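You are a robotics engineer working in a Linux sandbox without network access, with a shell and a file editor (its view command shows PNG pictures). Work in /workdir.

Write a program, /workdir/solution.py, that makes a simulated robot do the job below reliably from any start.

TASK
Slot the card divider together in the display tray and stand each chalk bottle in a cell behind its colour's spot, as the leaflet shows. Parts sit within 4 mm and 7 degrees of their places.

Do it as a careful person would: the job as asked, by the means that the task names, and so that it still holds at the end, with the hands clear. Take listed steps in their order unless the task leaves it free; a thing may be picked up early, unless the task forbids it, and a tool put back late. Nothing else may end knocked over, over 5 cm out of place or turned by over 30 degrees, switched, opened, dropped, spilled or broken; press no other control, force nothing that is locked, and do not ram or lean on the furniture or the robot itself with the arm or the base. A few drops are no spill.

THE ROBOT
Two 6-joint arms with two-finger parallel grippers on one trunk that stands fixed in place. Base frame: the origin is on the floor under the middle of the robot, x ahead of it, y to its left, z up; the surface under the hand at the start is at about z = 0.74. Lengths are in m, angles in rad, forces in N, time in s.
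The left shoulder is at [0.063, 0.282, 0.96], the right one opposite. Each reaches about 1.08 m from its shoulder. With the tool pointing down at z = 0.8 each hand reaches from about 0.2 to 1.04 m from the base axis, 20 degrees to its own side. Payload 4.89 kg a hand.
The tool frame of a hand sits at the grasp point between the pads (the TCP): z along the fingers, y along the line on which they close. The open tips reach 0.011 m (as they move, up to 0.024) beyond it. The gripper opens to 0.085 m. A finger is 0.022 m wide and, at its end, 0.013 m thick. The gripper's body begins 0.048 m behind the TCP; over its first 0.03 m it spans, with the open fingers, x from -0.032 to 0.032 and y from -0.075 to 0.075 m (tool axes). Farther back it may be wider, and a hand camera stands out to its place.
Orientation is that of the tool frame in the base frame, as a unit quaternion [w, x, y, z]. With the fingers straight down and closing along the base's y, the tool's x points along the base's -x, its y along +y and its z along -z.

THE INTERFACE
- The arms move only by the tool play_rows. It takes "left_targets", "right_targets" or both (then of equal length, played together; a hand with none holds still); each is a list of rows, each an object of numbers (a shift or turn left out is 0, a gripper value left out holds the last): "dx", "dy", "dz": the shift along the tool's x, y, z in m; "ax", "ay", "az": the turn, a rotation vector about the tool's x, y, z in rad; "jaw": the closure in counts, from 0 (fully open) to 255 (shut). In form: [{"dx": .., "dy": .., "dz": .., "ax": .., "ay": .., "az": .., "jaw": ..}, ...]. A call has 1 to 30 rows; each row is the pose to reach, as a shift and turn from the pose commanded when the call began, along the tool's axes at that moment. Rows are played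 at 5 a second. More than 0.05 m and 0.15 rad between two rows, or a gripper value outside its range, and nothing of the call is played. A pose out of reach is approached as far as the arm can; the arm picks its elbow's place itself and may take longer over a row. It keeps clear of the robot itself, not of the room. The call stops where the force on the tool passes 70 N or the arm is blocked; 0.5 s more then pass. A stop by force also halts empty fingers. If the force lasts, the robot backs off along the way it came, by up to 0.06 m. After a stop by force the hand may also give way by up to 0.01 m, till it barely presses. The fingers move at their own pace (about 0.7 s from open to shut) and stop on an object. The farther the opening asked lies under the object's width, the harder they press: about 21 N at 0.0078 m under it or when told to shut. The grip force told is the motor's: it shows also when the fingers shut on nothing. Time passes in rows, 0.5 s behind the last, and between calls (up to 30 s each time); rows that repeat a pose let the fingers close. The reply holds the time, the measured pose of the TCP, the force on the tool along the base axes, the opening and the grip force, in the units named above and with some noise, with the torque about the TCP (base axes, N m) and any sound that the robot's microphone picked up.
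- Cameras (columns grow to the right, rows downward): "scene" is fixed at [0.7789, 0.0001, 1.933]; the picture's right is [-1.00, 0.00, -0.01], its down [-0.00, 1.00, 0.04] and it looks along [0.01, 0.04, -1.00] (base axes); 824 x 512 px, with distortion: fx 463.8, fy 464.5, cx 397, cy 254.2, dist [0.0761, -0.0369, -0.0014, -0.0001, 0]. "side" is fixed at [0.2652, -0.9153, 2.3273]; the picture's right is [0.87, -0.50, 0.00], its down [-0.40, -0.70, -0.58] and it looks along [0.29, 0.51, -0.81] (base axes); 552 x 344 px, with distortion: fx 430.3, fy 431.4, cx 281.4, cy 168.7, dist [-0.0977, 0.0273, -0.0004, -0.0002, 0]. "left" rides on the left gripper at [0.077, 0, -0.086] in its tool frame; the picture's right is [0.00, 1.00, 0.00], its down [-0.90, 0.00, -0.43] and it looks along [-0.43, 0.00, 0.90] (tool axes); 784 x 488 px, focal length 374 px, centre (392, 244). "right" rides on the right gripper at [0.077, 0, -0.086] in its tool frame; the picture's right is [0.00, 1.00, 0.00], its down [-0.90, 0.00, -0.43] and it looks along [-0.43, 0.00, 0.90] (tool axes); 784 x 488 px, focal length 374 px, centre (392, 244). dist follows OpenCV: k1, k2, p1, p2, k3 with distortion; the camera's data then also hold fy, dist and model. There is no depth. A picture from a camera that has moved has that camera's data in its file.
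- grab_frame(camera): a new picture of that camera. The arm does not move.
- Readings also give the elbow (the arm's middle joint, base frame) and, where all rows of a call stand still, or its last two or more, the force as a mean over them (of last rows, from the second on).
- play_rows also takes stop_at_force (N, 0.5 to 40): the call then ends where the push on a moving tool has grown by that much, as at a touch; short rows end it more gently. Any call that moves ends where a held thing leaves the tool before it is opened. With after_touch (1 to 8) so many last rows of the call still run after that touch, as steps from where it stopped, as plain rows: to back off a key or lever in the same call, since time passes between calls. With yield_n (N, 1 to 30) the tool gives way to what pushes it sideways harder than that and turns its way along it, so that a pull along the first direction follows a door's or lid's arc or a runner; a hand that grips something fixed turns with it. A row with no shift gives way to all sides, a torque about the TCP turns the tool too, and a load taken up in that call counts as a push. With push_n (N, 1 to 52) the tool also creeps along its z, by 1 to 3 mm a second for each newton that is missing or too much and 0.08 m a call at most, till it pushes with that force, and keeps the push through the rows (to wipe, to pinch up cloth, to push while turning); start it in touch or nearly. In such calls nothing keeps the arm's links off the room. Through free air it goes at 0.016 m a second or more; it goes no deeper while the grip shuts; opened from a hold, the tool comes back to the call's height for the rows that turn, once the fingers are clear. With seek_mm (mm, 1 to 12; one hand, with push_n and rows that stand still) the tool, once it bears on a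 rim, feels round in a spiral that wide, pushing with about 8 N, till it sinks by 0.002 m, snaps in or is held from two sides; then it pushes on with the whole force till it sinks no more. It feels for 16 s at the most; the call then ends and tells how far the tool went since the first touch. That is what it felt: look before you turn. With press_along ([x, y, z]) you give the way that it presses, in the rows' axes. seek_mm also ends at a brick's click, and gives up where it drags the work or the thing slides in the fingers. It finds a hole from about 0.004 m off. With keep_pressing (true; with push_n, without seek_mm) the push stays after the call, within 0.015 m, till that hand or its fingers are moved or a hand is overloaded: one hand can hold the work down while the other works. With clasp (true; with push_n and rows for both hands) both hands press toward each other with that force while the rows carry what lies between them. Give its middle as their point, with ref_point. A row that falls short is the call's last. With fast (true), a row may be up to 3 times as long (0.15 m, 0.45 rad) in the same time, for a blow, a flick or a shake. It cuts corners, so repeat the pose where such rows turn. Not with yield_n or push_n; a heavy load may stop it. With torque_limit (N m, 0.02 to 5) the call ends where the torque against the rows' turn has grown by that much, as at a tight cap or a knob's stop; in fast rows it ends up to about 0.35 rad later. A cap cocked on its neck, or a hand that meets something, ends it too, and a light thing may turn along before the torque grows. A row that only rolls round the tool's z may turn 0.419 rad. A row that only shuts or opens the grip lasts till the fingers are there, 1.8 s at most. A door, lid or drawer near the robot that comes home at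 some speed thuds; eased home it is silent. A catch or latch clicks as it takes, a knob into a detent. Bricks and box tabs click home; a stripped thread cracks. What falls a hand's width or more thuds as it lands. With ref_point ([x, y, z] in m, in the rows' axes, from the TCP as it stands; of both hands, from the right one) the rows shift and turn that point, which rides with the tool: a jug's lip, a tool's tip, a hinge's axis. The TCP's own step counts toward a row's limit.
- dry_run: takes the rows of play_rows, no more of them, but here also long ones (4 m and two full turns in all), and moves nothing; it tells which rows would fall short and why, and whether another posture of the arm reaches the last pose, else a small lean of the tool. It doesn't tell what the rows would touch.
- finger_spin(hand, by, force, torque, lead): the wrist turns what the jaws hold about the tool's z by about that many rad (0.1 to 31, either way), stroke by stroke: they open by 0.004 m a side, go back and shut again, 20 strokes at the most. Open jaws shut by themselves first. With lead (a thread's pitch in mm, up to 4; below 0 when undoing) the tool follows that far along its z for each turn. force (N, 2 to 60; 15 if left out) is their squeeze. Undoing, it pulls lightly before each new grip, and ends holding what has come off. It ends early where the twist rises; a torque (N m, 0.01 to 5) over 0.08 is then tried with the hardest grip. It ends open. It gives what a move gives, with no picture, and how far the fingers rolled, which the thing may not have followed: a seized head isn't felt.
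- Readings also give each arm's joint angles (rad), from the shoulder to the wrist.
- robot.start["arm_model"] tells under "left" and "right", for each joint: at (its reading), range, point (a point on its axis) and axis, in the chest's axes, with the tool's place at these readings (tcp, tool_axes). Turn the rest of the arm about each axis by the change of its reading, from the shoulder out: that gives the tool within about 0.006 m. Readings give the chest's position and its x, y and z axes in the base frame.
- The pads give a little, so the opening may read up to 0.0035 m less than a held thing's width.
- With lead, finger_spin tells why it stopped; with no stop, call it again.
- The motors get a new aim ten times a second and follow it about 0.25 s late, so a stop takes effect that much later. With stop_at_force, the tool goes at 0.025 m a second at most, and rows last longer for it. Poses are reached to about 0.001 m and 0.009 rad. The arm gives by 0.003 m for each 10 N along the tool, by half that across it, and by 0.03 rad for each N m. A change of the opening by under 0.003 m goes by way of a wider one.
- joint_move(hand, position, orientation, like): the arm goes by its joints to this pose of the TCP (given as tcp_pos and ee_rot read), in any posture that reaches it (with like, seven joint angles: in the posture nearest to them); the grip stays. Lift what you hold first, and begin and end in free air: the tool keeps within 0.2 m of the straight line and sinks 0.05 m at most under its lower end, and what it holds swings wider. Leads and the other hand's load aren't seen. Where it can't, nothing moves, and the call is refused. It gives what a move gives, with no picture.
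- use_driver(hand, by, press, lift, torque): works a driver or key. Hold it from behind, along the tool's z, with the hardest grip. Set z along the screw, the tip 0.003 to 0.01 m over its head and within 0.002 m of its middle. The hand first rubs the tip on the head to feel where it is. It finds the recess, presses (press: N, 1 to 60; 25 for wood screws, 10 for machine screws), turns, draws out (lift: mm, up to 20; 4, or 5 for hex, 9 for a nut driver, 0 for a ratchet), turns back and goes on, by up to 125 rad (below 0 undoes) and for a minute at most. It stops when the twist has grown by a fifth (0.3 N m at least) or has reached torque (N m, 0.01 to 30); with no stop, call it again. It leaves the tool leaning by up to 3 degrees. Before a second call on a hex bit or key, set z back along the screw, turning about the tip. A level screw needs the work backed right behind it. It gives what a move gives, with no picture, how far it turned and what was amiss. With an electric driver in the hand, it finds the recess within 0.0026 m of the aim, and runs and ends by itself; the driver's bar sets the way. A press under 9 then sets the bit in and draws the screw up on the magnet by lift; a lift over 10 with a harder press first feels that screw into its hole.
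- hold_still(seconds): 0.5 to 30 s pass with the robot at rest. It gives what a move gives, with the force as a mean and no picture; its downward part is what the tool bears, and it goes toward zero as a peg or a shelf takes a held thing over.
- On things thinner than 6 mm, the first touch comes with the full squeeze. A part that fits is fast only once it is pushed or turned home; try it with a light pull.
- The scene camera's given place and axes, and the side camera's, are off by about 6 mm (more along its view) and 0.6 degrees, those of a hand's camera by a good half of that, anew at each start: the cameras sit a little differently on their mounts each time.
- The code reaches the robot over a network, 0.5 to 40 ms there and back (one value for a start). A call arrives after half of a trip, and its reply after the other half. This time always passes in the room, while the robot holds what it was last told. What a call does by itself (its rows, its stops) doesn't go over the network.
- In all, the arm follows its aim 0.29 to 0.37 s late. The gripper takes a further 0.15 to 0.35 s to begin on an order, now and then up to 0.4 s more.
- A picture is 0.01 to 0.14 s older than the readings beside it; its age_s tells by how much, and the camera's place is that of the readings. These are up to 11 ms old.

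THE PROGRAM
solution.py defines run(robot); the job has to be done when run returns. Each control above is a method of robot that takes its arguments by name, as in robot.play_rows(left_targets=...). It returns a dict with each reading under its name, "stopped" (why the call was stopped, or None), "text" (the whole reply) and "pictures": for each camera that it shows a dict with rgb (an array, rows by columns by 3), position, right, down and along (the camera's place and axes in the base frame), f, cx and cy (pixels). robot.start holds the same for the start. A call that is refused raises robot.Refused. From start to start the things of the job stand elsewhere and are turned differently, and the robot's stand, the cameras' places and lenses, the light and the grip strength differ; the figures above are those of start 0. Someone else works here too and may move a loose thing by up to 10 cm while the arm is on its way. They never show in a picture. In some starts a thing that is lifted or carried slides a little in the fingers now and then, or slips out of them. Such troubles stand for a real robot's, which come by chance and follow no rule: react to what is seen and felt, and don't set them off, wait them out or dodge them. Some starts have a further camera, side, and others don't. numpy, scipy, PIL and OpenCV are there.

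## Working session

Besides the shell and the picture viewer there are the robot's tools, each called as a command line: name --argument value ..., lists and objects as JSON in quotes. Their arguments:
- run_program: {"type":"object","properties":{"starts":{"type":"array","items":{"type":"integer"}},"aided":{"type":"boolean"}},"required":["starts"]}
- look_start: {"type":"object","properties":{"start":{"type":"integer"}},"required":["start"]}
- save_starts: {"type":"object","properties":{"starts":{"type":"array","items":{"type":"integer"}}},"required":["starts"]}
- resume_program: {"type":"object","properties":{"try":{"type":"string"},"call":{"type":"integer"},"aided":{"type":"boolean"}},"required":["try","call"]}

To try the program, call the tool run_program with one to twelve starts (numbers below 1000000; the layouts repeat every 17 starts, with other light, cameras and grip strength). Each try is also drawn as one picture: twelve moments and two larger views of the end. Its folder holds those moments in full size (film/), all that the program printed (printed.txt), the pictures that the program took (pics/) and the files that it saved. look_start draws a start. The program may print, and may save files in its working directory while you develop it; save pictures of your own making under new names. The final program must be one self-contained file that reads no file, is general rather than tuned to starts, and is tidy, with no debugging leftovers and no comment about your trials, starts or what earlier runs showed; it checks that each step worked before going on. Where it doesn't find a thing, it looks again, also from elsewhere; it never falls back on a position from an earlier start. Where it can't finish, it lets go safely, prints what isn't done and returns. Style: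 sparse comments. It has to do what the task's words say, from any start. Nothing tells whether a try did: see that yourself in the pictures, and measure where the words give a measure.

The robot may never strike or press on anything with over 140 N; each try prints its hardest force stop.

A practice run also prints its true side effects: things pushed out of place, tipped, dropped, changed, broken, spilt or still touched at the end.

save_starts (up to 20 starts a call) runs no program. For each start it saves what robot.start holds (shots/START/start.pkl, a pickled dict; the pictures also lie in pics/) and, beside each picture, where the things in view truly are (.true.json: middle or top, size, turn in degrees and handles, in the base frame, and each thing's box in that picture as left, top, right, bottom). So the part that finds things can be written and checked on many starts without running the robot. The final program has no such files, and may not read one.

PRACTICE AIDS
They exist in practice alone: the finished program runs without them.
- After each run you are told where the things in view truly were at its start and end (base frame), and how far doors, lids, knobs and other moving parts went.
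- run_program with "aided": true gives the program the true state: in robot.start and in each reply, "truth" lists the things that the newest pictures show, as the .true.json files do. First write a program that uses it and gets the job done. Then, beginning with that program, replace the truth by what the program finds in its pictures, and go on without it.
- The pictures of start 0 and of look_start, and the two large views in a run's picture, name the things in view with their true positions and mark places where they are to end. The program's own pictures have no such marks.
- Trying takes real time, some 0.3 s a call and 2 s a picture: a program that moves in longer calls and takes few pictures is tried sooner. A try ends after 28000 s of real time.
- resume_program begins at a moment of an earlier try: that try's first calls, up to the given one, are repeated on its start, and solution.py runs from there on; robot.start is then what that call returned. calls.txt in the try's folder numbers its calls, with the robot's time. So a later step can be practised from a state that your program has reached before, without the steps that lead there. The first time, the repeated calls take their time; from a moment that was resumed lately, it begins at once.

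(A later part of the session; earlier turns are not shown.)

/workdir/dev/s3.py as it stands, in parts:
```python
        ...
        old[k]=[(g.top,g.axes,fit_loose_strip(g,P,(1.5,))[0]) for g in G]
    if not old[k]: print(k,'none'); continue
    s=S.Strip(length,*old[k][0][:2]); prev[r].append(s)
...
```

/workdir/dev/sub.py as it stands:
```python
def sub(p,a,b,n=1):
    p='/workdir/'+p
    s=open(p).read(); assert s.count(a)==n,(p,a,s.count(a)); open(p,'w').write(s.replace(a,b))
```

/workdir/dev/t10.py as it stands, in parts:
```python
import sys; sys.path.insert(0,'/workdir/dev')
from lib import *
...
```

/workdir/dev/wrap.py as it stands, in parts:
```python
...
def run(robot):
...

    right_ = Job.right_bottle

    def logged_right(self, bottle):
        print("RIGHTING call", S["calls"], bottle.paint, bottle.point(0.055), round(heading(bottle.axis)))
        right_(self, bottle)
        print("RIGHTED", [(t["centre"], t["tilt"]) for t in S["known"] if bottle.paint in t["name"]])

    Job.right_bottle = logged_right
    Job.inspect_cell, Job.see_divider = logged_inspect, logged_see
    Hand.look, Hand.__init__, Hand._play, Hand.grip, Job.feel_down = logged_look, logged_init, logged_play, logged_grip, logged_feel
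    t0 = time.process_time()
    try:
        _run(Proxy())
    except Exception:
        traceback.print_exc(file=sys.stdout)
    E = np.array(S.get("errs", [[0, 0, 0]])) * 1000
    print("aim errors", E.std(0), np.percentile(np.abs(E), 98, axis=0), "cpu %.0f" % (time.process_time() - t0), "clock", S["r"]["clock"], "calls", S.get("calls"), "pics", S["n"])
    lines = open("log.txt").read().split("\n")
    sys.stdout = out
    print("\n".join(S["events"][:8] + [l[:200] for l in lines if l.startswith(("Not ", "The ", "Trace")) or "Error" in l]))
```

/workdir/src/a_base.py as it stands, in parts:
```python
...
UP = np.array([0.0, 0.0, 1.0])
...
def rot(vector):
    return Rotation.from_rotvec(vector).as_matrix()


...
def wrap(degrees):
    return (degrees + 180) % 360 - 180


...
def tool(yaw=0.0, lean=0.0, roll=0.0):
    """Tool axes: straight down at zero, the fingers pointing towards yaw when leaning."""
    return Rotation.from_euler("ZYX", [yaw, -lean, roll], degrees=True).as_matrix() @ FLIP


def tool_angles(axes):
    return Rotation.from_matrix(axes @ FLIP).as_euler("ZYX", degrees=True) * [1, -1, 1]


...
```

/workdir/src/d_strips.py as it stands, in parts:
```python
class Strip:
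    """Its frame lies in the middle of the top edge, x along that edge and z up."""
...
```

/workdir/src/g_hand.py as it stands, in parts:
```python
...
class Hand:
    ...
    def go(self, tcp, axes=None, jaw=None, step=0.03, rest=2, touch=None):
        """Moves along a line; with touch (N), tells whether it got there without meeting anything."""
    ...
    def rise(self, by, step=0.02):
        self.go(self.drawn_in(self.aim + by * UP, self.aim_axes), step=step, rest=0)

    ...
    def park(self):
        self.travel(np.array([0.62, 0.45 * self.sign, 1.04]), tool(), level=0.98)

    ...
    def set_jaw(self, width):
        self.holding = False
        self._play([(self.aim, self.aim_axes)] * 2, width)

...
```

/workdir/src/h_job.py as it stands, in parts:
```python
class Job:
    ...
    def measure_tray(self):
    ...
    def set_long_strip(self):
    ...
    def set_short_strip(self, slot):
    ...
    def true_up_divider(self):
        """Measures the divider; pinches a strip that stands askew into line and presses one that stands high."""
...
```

```bash
cd /workdir && sed -i "s/^    if not old\[k\]: print/    pickle.dump(old,open(cache,'wb'))\n    if not old[k]: print/" dev/s3.py && (OMP_NUM_THREADS=1 OPENBLAS_NUM_THREADS=1 python3 -u dev/s3.py > /tmp/s3.out 2>&1 &) ; sleep 240; cat /tmp/s3.out
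```

```text
0 L [0.79] err [-0.  0. -1.] z 0.756 tilt 115 P [106.  -0. -39.] at [-101.    6.  -79.] | offer [-110.   68.    0.] R [-110.  -68.   -0.] 32+2s
1 s [0.67 0.49 0.45] err [-0.  1. -1.] z 0.799 tilt 0 upright 17+0s
2 s [0.88 0.52] err [-0.  0.  0.] z 0.756 tilt 115 DRAG 15+2s
3 s [0.78] err [-1.  0.  1.] z 0.765 tilt 90 W [108.   1.   1.] at [ -0.  21. -35.] | offer [-35.  30. -35.] R [180.   0. -45.] 18+1s
4 L [0.85 0.52] err [-1.  0. -1.] z 0.757 tilt 117 P [110.  -0. -37.] at [101.  -6. -79.] | offer [ 70. -68.  -0.] R [-110.  -68.   -0.] 30+2s
5 s [0.91 0.52] err [-0. -0. -0.] z 0.745 tilt 86 W [-14.   1.  -3.] at [-15.  21. -35.] | offer [-35.  30. -35.] R [180.   0. -45.] 22+1s
6 s [0.73] err [-1.  0.  0.] z 0.765 tilt 90 W [-67.   0.  -0.] at [  0.  21. -35.] | offer [-35.  30. -35.] R [180.   0. -45.] 22+2s
7 none
8 s [0.88] err [-0. -0. -1.] z 0.758 tilt 118 DRAG 10+3s
9 s [0.67 0.65 0.53] err [ 1.  0. -1.] z 0.799 tilt 0 upright 10+0s
10 s [0.7  0.53] err [0. 0. 1.] z 0.765 tilt 90 W [90. -0.  1.] at [  0.  21. -35.] | offer [-35.  30. -35.] R [180.   0. -45.] 11+1s
11 s [0.67 0.47] err [-1. -1. -1.] z 0.799 tilt 0 upright 11+0s
```

```bash
cd /workdir && cat > dev/drop3.py <<'EOF'


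# ---- practice: strips are let go on purpose, to exercise the rescue ----
_take, _search, _stray = Job.take_strip, Job.search_strip, Job.take_stray
_D = {}
def _truth(self):
    return [(t["name"][:5], t["centre"], t["yaw"], t["tilt"]) for t in self.left.robot.state["r"]["truth"] if "strip" in t["name"]]
def take_strip(self, seat, leans):
    hand = self.left
    if not _D:
        rng = _D["rng"] = np.random.default_rng(int(1e4 * sum(np.abs(hand.robot.start["left_force"]) * [1, 7, 31])))
        _D["drop"], _D["n"] = rng.choice(4, p=[0.35, 0.2, 0.25, 0.2]), -1
    rng = _D["rng"]; _D["n"] += 1
    tcp, axes = pose = _take(self, seat, leans)
    if _D["n"] == _D["drop"]:
        if rng.random() < 0.7:
            hand.go(hand.aim + rng.choice([-1, 1]) * rng.uniform(0.002, 0.008) * hand.aim_axes[:, 1] - rng.uniform(0, 0.04) * UP * -1 + 0.02 * UP, rot(rng.normal(0, 0.03, 3)) @ hand.aim_axes)
        else:
            s = rng.uniform(0.15, 0.7)
            hand.rise(0.1)
            a, b = tool_angles(hand.aim_axes), tool_angles(axes)
            hand.go(hand.aim + s * (tcp + 0.1 * UP - hand.aim), tool(*(a + s * wrap(b - a))))
        hand.set_jaw(0.012)
        hand.set_jaw(0.0)
        print("DROPPED call", hand.robot.state["calls"], _D["n"], _truth(self))
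        hand.robot.state["events"].append("DROPPED %d" % _D["n"])
        raise Lost
    return pose
def _do(self):
    self.left.park()
    self.measure_tray()
    self.set_long_strip()
    for slot in (1, 0, -1):
        self.set_short_strip(slot)
    self.true_up_divider()
Job.take_strip, Job.do = take_strip, _do
EOF
python3 - <<'EOF'
import sys; sys.path.insert(0,'/workdir/dev')
from sub import sub
sub('/workdir/dev/wrap.py','''    Job.right_bottle = logged_right
''','''    Job.right_bottle = logged_right

    def show(v):
        if isinstance(v, Strip):
            return "Strip(%d mid %s yaw %.0f pitch %.0f tilt %.0f)" % (v.length * 1000, np.round(v.middle, 4), v.yaw, v.pitch, np.degrees(np.arccos(np.clip(v.axes[2, 2], -1, 1))))
        if isinstance(v, np.ndarray):
            return "R%s" % np.round(tool_angles(v)) if v.shape == (3, 3) else str(np.round(v, 4)) if v.size < 8 else "array"
        return "(" + ", ".join(map(show, v)) + ")" if isinstance(v, (tuple, list)) else str(v)

    def traced(name):
        f = getattr(Job, name)

        def g(self, *a):
            print(">>", name, "call", S["calls"], show(a)[:300])
            v = f(self, *a)
            print("<<", name, "call", S["calls"], show(v)[:400], [(t["name"][:5], t["centre"], t["yaw"], t["tilt"]) for t in S["r"].get("truth", []) if "strip" in t["name"]])
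            S["steps"] = S.get("steps", []) + [name.split("_")[-1 if name[0] == "h" else 0] + ("" if v is not None and v is not False or name[0] == "d" else "!")]
            return v
        setattr(Job, name, g)

    for name in ("search_strip", "plan_lift", "lift_stray", "hand_over", "hand_back", "drag_stray"):
        traced(name)
''')
sub('/workdir/dev/wrap.py','''S["events"][:8] + [''','''S["events"][:8] + [" ".join(S.get("steps", []))] + [''')
EOF
cat /tmp/s3.out | tail -n +13
```

```text
12 s [0.82 0.64 0.58 0.5 ] err [-0.  1. -1.] z 0.758 tilt 118 DRAG 11+2sTraceback (most recent call last):
  File "<stdin>", line 3, in <module>
  File "/workdir/dev/sub.py", line 3, in sub
    s=open(p).read(); assert s.count(a)==n,(p,a,s.count(a)); open(p,'w').write(s.replace(a,b))
      ~~~~^^^
FileNotFoundError: [Errno 2] No such file or directory: '/workdir//workdir/dev/wrap.py'
```

```bash
cd /workdir && python3 - <<'EOF'
import sys; sys.path.insert(0,'/workdir/dev')
from sub import sub
sub('dev/wrap.py','''    Job.right_bottle = logged_right
''','''    Job.right_bottle = logged_right

    def show(v):
        if isinstance(v, Strip):
            return "Strip(%d mid %s yaw %.0f pitch %.0f tilt %.0f)" % (v.length * 1000, np.round(v.middle, 4), v.yaw, v.pitch, np.degrees(np.arccos(np.clip(v.axes[2, 2], -1, 1))))
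        if isinstance(v, np.ndarray):
            return "R%s" % np.round(tool_angles(v)) if v.shape == (3, 3) else str(np.round(v, 4)) if v.size < 8 else "array"
        return "(" + ", ".join(map(show, v)) + ")" if isinstance(v, (tuple, list)) else str(v)

    def traced(name):
        f = getattr(Job, name)

        def g(self, *a):
            print(">>", name, "call", S["calls"], show(a)[:300])
            v = f(self, *a)
            print("<<", name, "call", S["calls"], show(v)[:400], [(t["name"][:5], t["centre"], t["yaw"], t["tilt"]) for t in S["r"].get("truth", []) if "strip" in t["name"]])
            S["steps"] = S.get("steps", []) + [name.split("_")[-1 if name[0] == "h" else 0] + ("" if v is not None and v is not False or name[0] == "d" else "!")]
            return v
        setattr(Job, name, g)

    for name in ("search_strip", "plan_lift", "lift_stray", "hand_over", "hand_back", "drag_stray"):
        traced(name)
''')
sub('dev/wrap.py','''S["events"][:8] + [''','''S["events"][:8] + [" ".join(S.get("steps", []))] + [''')
EOF
cat > build.sh <<'EOF'
#!/bin/sh
cd /workdir; cat src/[a-z]_*.py > solution.py
[ "$1" = dev ] && cat dev/wrap.py >> solution.py
[ -n "$2" ] && cat dev/$2.py >> solution.py
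python3 -m pyflakes solution.py 2>/dev/null; python3 -c "import solution"
EOF
./build.sh dev drop3; sleep 330; cat /tmp/s3.out | tail -n +13
```

```text
12 s [0.82 0.64 0.58 0.5 ] err [-0.  1. -1.] z 0.758 tilt 118 DRAG 11+2s
13 s [0.67 0.64 0.59] err [0. 1. 0.] z 0.781 tilt 39 W [-0.  0. 49.] at [ -0.  21. -35.] | offer [145. -30.  35.] R [180.   0. -45.] 13+1s
14 L [0.74 0.47] err [-0. -0. -0.] z 0.799 tilt 0 upright 18+0s
15 s [0.86] err [-1.  1. -0.] z 0.782 tilt 58 late P [-97.   1. -31.] at [-0.  6.  1.] | offer [-90.  22.   0.] R [90. 22. -0.] 16+3s
16 s [0.58 0.49 0.49 0.48] err [-1. -1.  3.] z 0.810 tilt 36 P [-35.  29.  25.] at [0. 0. 2.] | offer [-90.  22.  -0.] R [90. 22. -0.] 18+1s
17 s [0.7] err [0. 1. 3.] z 0.799 tilt 0 upright 19+0s
18 s [0.8  0.7  0.57] err [-0.  1.  0.] z 0.755 tilt 113 DRAG 21+4s
19 s [0.81] err [-1.  0. -0.] z 0.768 tilt 86 W [-104.    0.   -3.] at [  0.  21. -35.] | offer [-55.  30. -35.] R [160.  -0. -45.] 22+1s
20 L [0.57 0.46] err [0. 0. 3.] z 0.791 tilt 6 upright 25+0s
21 s [0.76 0.57 0.51 0.49] err [-0. -0.  1.] z 0.763 tilt 51 DRAG 15+3s
22 s [0.57 0.56 0.53] err [-2. -0. 16.] z 0.783 tilt 3 upright 17+0s
23 s [0.73 0.65 0.65] err [0. 1. 1.] z 0.765 tilt 90 W [-96.  -0.  -0.] at [ -0. -21. -35.] | offer [-145.   30.   35.] R [ 0. -0. 45.] 18+1s
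24 L [0.8  0.58] err [-1.  0.  0.] z 0.792 tilt 90 P [ -0.  -0. -52.] at [-105.    3.  -10.] | offer [ 70. -68.   0.] R [70. 68.  0.] 24+2s
25 s [0.88 0.54 0.5 ] err [-0.  0.  0.] z 0.754 tilt 112 DRAG 17+3s
26 s [0.79] err [0. 0. 0.] z 0.795 tilt 65 W [-15.   9.  23.] at [  0.  21. -35.] | offer [145. -30.  35.] R [180.   0. -45.] 19+1s
27 s [0.85] err [0. 0. 0.] z 0.795 tilt 117 P [ -0.  20. -47.] at [-11.  -6. -65.] | offer [ 90. -38.   0.] R [-90. -37.   0.] 14+1s
28 L [0.62 0.5 ] err [-0.  0. -1.] z 0.783 tilt 0 upright 22+0s
29 s [0.88 0.52 0.48] err [-0. -0. -0.] z 0.757 tilt 110 W [-55.   4.  19.] at [ 15.  21. -35.] | offer [-35.  30. -35.] R [180.   0. -45.] 18+2s
```

run_program --starts '[0,1,2,3,4,5]' --aided true

```text
start 0: the program ran to its end; ended at 910 s after 358 calls; force stops 0; side effects: none; picture: runs/021_start0/film.png
truly, at the start (base frame, m): long divider strip middle [0.95, 0.401, 0.783], turned -74.0 degrees; short divider strip middle [0.791, 0.357, 0.783], turned -74.0 degrees; short divider strip middle [0.844, 0.372, 0.783], turned -74.0 degrees; short divider strip middle [0.897, 0.387, 0.783], turned -74.0 degrees; red chalk bottle middle [0.751, -0.365, 0.795], turned 135.0 degrees; red chalk bottle middle [0.617, -0.384, 0.795], turned -5.0 degrees; yellow chalk bottle middle [0.646, -0.158, 0.795], turned -86.0 degrees; yellow chalk bottle middle [0.963, -0.206, 0.795], turned -125.0 degrees; blue chalk bottle middle [0.875, -0.09, 0.795], turned 41.0 degrees; blue chalk bottle middle [0.819, -0.276, 0.795], turned 127.0 degrees; green chalk bottle middle [0.751, -0.159, 0.795], turned -50.0 degrees; green chalk bottle middle [0.66, -0.237, 0.795], turned -16.0 degrees; display tray middle [0.74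, 0.05, 0.775], turned -90.0 degrees; grooved block middle [0.871, 0.379, 0.752], turned -74.0 degrees
truly, at the end (base frame, m): long divider strip middle [0.74, 0.05, 0.785], turned -90.0 degrees; short divider strip middle [0.74, -0.002, 0.785], turned 0.0 degrees; short divider strip middle [0.74, 0.103, 0.785], turned 0.0 degrees; short divider strip middle [0.74, 0.05, 0.785], turned 0.0 degrees; red chalk bottle middle [0.751, -0.365, 0.795], turned 135.0 degrees; red chalk bottle middle [0.617, -0.384, 0.795], turned -5.0 degrees; yellow chalk bottle middle [0.646, -0.158, 0.795], turned -86.0 degrees; yellow chalk bottle middle [0.963, -0.206, 0.795], turned -125.0 degrees; blue chalk bottle middle [0.875, -0.09, 0.795], turned 41.0 degrees; blue chalk bottle middle [0.819, -0.276, 0.795], turned 127.0 degrees; green chalk bottle middle [0.751, -0.159, 0.795], turned -50.0 degrees; green chalk bottle middle [0.66, -0.237, 0.795], turned -16.0 degrees; grooved block middle [0.87, 0.379, 0.752], turned -74.0 degrees
DROPPED 0
LOST 348.6 call 129 set_short_strip/carry_strip [0.7441 0.1798 0.9212]
search plan lift over back search search plan lift over! search plan lift over back
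The divider is built and all bottles stand in their cells.

start 1: the program ran to its end; ended at 519 s after 215 calls; force stops 0; side effects: none; picture: runs/021_start1/film.png
truly, at the start (base frame, m): long divider strip middle [0.804, 0.282, 0.783], turned -70.0 degrees; short divider strip middle [0.649, 0.226, 0.783], turned -70.0 degrees; short divider strip middle [0.701, 0.245, 0.783], turned -70.0 degrees; short divider strip middle [0.753, 0.264, 0.783], turned -70.0 degrees; red chalk bottle middle [0.805, -0.486, 0.795], turned 174.0 degrees; red chalk bottle middle [0.64, -0.518, 0.795], turned -18.0 degrees; yellow chalk bottle middle [0.638, -0.305, 0.795], turned -62.0 degrees; yellow chalk bottle middle [0.948, -0.377, 0.795], turned -119.0 degrees; blue chalk bottle middle [0.719, -0.317, 0.795], turned 34.0 degrees; blue chalk bottle middle [0.858, -0.416, 0.795], turned 78.0 degrees; green chalk bottle middle [0.901, -0.252, 0.795], turned 160.0 degrees; green chalk bottle middle [0.737, -0.398, 0.795], turned -14.0 degrees; grooved block middle [0.727, 0.254, 0.752], turned -70.0 degrees; display tray middle [0.74, -0.1, 0.775], turned -90.0 degrees
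truly, at the end (base frame, m): long divider strip middle [0.741, -0.102, 0.785], turned -90.0 degrees; short divider strip middle [0.676, 0.237, 0.781], turned -70.0 degrees; short divider strip middle [0.705, 0.246, 0.784], turned -70.0 degrees; short divider strip middle [0.742, -0.049, 0.785], turned -1.0 degrees; red chalk bottle middle [0.805, -0.486, 0.795], turned 174.0 degrees; red chalk bottle middle [0.64, -0.518, 0.795], turned -18.0 degrees; yellow chalk bottle middle [0.638, -0.305, 0.795], turned -62.0 degrees; yellow chalk bottle middle [0.948, -0.377, 0.795], turned -119.0 degrees; blue chalk bottle middle [0.719, -0.317, 0.795], turned 34.0 degrees; blue chalk bottle middle [0.858, -0.416, 0.795], turned 78.0 degrees; green chalk bottle middle [0.901, -0.252, 0.795], turned 160.0 degrees; green chalk bottle middle [0.737, -0.398, 0.795], turned -14.0 degrees; grooved block middle [0.727, 0.254, 0.752], turned -70.0 degrees
DROPPED 1
search
Not finished: no strip could be taken from the block. Still to place: 2 of the 4 strips and 8 of the 8 bottles.

start 2: the program ran to its end; ended at 400 s after 169 calls; force stops 0; side effects: none; picture: runs/021_start2/film.png
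truly, at the start (base frame, m): long divider strip middle [0.942, 0.278, 0.783], turned -107.0 degrees; short divider strip middle [0.784, 0.326, 0.783], turned -107.0 degrees; short divider strip middle [0.837, 0.31, 0.783], turned -107.0 degrees; short divider strip middle [0.889, 0.294, 0.783], turned -107.0 degrees; red chalk bottle middle [0.794, -0.386, 0.795], turned 148.0 degrees; red chalk bottle middle [0.678, -0.389, 0.795], turned -8.0 degrees; yellow chalk bottle middle [0.71, -0.222, 0.795], turned -87.0 degrees; yellow chalk bottle middle [0.883, -0.358, 0.795], turned -95.0 degrees; blue chalk bottle middle [0.79, -0.229, 0.795], turned 46.0 degrees; blue chalk bottle middle [0.777, -0.309, 0.795], turned 93.0 degrees; green chalk bottle middle [0.922, -0.219, 0.795], turned -149.0 degrees; green chalk bottle middle [0.673, -0.304, 0.795], turned -15.0 degrees; display tray middle [0.79, 0.0, 0.775], turned -90.0 degrees; grooved block middle [0.863, 0.302, 0.752], turned -107.0 degrees
truly, at the end (base frame, m): long divider strip middle [0.79, -0.002, 0.785], turned 90.0 degrees; short divider strip middle [0.791, 0.052, 0.785], turned 0.0 degrees; short divider strip middle [0.79, -0.001, 0.785], turned -180.0 degrees; short divider strip middle [0.789, -0.054, 0.785], turned 0.0 degrees; red chalk bottle middle [0.794, -0.386, 0.795], turned 148.0 degrees; red chalk bottle middle [0.678, -0.389, 0.795], turned -8.0 degrees; yellow chalk bottle middle [0.71, -0.222, 0.795], turned -87.0 degrees; yellow chalk bottle middle [0.883, -0.358, 0.795], turned -95.0 degrees; blue chalk bottle middle [0.79, -0.229, 0.795], turned 46.0 degrees; blue chalk bottle middle [0.777, -0.309, 0.795], turned 93.0 degrees; green chalk bottle middle [0.922, -0.219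, 0.795], turned -149.0 degrees; green chalk bottle middle [0.673, -0.304, 0.795], turned -15.0 degrees; grooved block middle [0.863, 0.302, 0.752], turned -107.0 degrees
DROPPED 2
search
The divider is built and all bottles stand in their cells.

start 3: the program ran to its end; ended at 378 s after 168 calls; force stops 0; side effects: none; picture: runs/021_start3/film.png
truly, at the start (base frame, m): long divider strip middle [0.902, 0.225, 0.783], turned -98.0 degrees; short divider strip middle [0.738, 0.248, 0.783], turned -98.0 degrees; short divider strip middle [0.793, 0.24, 0.783], turned -98.0 degrees; short divider strip middle [0.847, 0.233, 0.783], turned -98.0 degrees; red chalk bottle middle [0.83, -0.497, 0.795], turned 123.0 degrees; red chalk bottle middle [0.725, -0.486, 0.795], turned 19.0 degrees; yellow chalk bottle middle [0.729, -0.329, 0.795], turned -81.0 degrees; yellow chalk bottle middle [0.962, -0.422, 0.795], turned -146.0 degrees; blue chalk bottle middle [0.912, -0.257, 0.795], turned -177.0 degrees; blue chalk bottle middle [0.799, -0.369, 0.795], turned 95.0 degrees; green chalk bottle middle [0.892, -0.335, 0.795], turned -159.0 degrees; green chalk bottle middle [0.73, -0.401, 0.795], turned -25.0 degrees; display tray middle [0.79, -0.1, 0.775], turned -90.0 degrees; grooved block middle [0.82, 0.236, 0.752], turned -98.0 degrees
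truly, at the end (base frame, m): long divider strip middle [0.789, -0.099, 0.785], turned -90.0 degrees; short divider strip middle [0.79, -0.046, 0.785], turned 180.0 degrees; short divider strip middle [0.789, -0.1, 0.785], turned 0.0 degrees; short divider strip middle [0.79, -0.152, 0.785], turned 0.0 degrees; red chalk bottle middle [0.83, -0.497, 0.795], turned 123.0 degrees; red chalk bottle middle [0.725, -0.486, 0.795], turned 19.0 degrees; yellow chalk bottle middle [0.729, -0.329, 0.795], turned -81.0 degrees; yellow chalk bottle middle [0.962, -0.422, 0.795], turned -146.0 degrees; blue chalk bottle middle [0.912, -0.257, 0.795], turned -177.0 degrees; blue chalk bottle middle [0.799, -0.369, 0.795], turned 95.0 degrees; green chalk bottle middle [0.892, -0.335, 0.795], turned -159.0 degrees; green chalk bottle middle [0.73, -0.401, 0.795], turned -25.0 degrees; grooved block middle [0.821, 0.236, 0.752], turned -98.0 degrees
DROPPED 1
search
The divider is built and all bottles stand in their cells.

start 4: the program ran to its end; ended at 398 s after 176 calls; force stops 0; side effects: none; picture: runs/021_start4/film.png
truly, at the start (base frame, m): long divider strip middle [0.869, 0.178, 0.783], turned -104.0 degrees; short divider strip middle [0.709, 0.219, 0.783], turned -104.0 degrees; short divider strip middle [0.762, 0.205, 0.783], turned -104.0 degrees; short divider strip middle [0.816, 0.192, 0.783], turned -104.0 degrees; red chalk bottle middle [0.827, -0.587, 0.795], turned 133.0 degrees; red chalk bottle middle [0.719, -0.582, 0.795], turned 10.0 degrees; yellow chalk bottle middle [0.658, -0.359, 0.795], turned -52.0 degrees; yellow chalk bottle middle [0.868, -0.497, 0.795], turned -105.0 degrees; blue chalk bottle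 middle [0.735, -0.385, 0.795], turned 75.0 degrees; blue chalk bottle middle [0.777, -0.475, 0.795], turned 90.0 degrees; green chalk bottle middle [0.923, -0.314, 0.795], turned 93.0 degrees; green chalk bottle middle [0.638, -0.446, 0.795], turned -147.0 degrees; grooved block middle [0.789, 0.198, 0.752], turned -104.0 degrees; display tray middle [0.74, -0.15, 0.775], turned -90.0 degrees
truly, at the end (base frame, m): long divider strip middle [0.739, -0.15, 0.785], turned -90.0 degrees; short divider strip middle [0.74, -0.098, 0.785], turned 0.0 degrees; short divider strip middle [0.74, -0.15, 0.785], turned 0.0 degrees; short divider strip middle [0.74, -0.203, 0.785], turned 0.0 degrees; red chalk bottle middle [0.827, -0.587, 0.795], turned 133.0 degrees; red chalk bottle middle [0.719, -0.582, 0.795], turned 10.0 degrees; yellow chalk bottle middle [0.658, -0.359, 0.795], turned -52.0 degrees; yellow chalk bottle middle [0.868, -0.497, 0.795], turned -105.0 degrees; blue chalk bottle middle [0.735, -0.385, 0.795], turned 75.0 degrees; blue chalk bottle middle [0.777, -0.475, 0.795], turned 90.0 degrees; green chalk bottle middle [0.923, -0.314, 0.795], turned 93.0 degrees; green chalk bottle middle [0.638, -0.446, 0.795], turned -147.0 degrees; grooved block middle [0.791, 0.198, 0.752], turned -105.0 degrees; display tray middle [0.74, -0.151, 0.775], turned -90.0 degrees
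DROPPED 3
search
The divider is built and all bottles stand in their cells.

start 5: the program ran to its end; ended at 777 s after 330 calls; force stops 0; side effects: none; picture: runs/021_start5/film.png
truly, at the start (base frame, m): long divider strip middle [0.937, 0.11, 0.783], turned -97.0 degrees; short divider strip middle [0.774, 0.131, 0.783], turned -97.0 degrees; short divider strip middle [0.828, 0.124, 0.783], turned -97.0 degrees; short divider strip middle [0.883, 0.117, 0.783], turned -97.0 degrees; red chalk bottle middle [0.801, -0.5, 0.795], turned 147.0 degrees; red chalk bottle middle [0.634, -0.527, 0.795], turned 25.0 degrees; yellow chalk bottle middle [0.621, -0.295, 0.795], turned -64.0 degrees; yellow chalk bottle middle [0.908, -0.302, 0.795], turned -72.0 degrees; blue chalk bottle middle [0.718, -0.301, 0.795], turned 44.0 degrees; blue chalk bottle middle [0.805, -0.402, 0.795], turned 77.0 degrees; green chalk bottle middle [0.821, -0.299, 0.795], turned -143.0 degrees; green chalk bottle middle [0.666, -0.387, 0.795], turned -29.0 degrees; display tray middle [0.74, -0.1, 0.775], turned -90.0 degrees; grooved block middle [0.856, 0.12, 0.752], turned -97.0 degrees
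truly, at the end (base frame, m): long divider strip middle [0.74, -0.101, 0.785], turned -90.0 degrees; short divider strip middle [0.777, 0.128, 0.783], turned -96.0 degrees; short divider strip middle [0.833, 0.122, 0.783], turned -96.0 degrees; short divider strip middle [0.887, 0.116, 0.783], turned -96.0 degrees; red chalk bottle middle [0.801, -0.5, 0.795], turned 147.0 degrees; red chalk bottle middle [0.634, -0.527, 0.795], turned 25.0 degrees; yellow chalk bottle middle [0.621, -0.295, 0.795], turned -64.0 degrees; yellow chalk bottle middle [0.908, -0.302, 0.795], turned -72.0 degrees; blue chalk bottle middle [0.718, -0.301, 0.795], turned 44.0 degrees; blue chalk bottle middle [0.805, -0.402, 0.795], turned 77.0 degrees; green chalk bottle middle [0.821, -0.299, 0.795], turned -143.0 degrees; green chalk bottle middle [0.666, -0.387, 0.795], turned -29.0 degrees
DROPPED 0
LOST 324.7 call 127 set_short_strip/carry_strip [0.7775 0.1276 0.9183]
search plan lift over back
Not finished: a strip that slipped away was not found. Still to place: 3 of the 4 strips and 8 of the 8 bottles.
```

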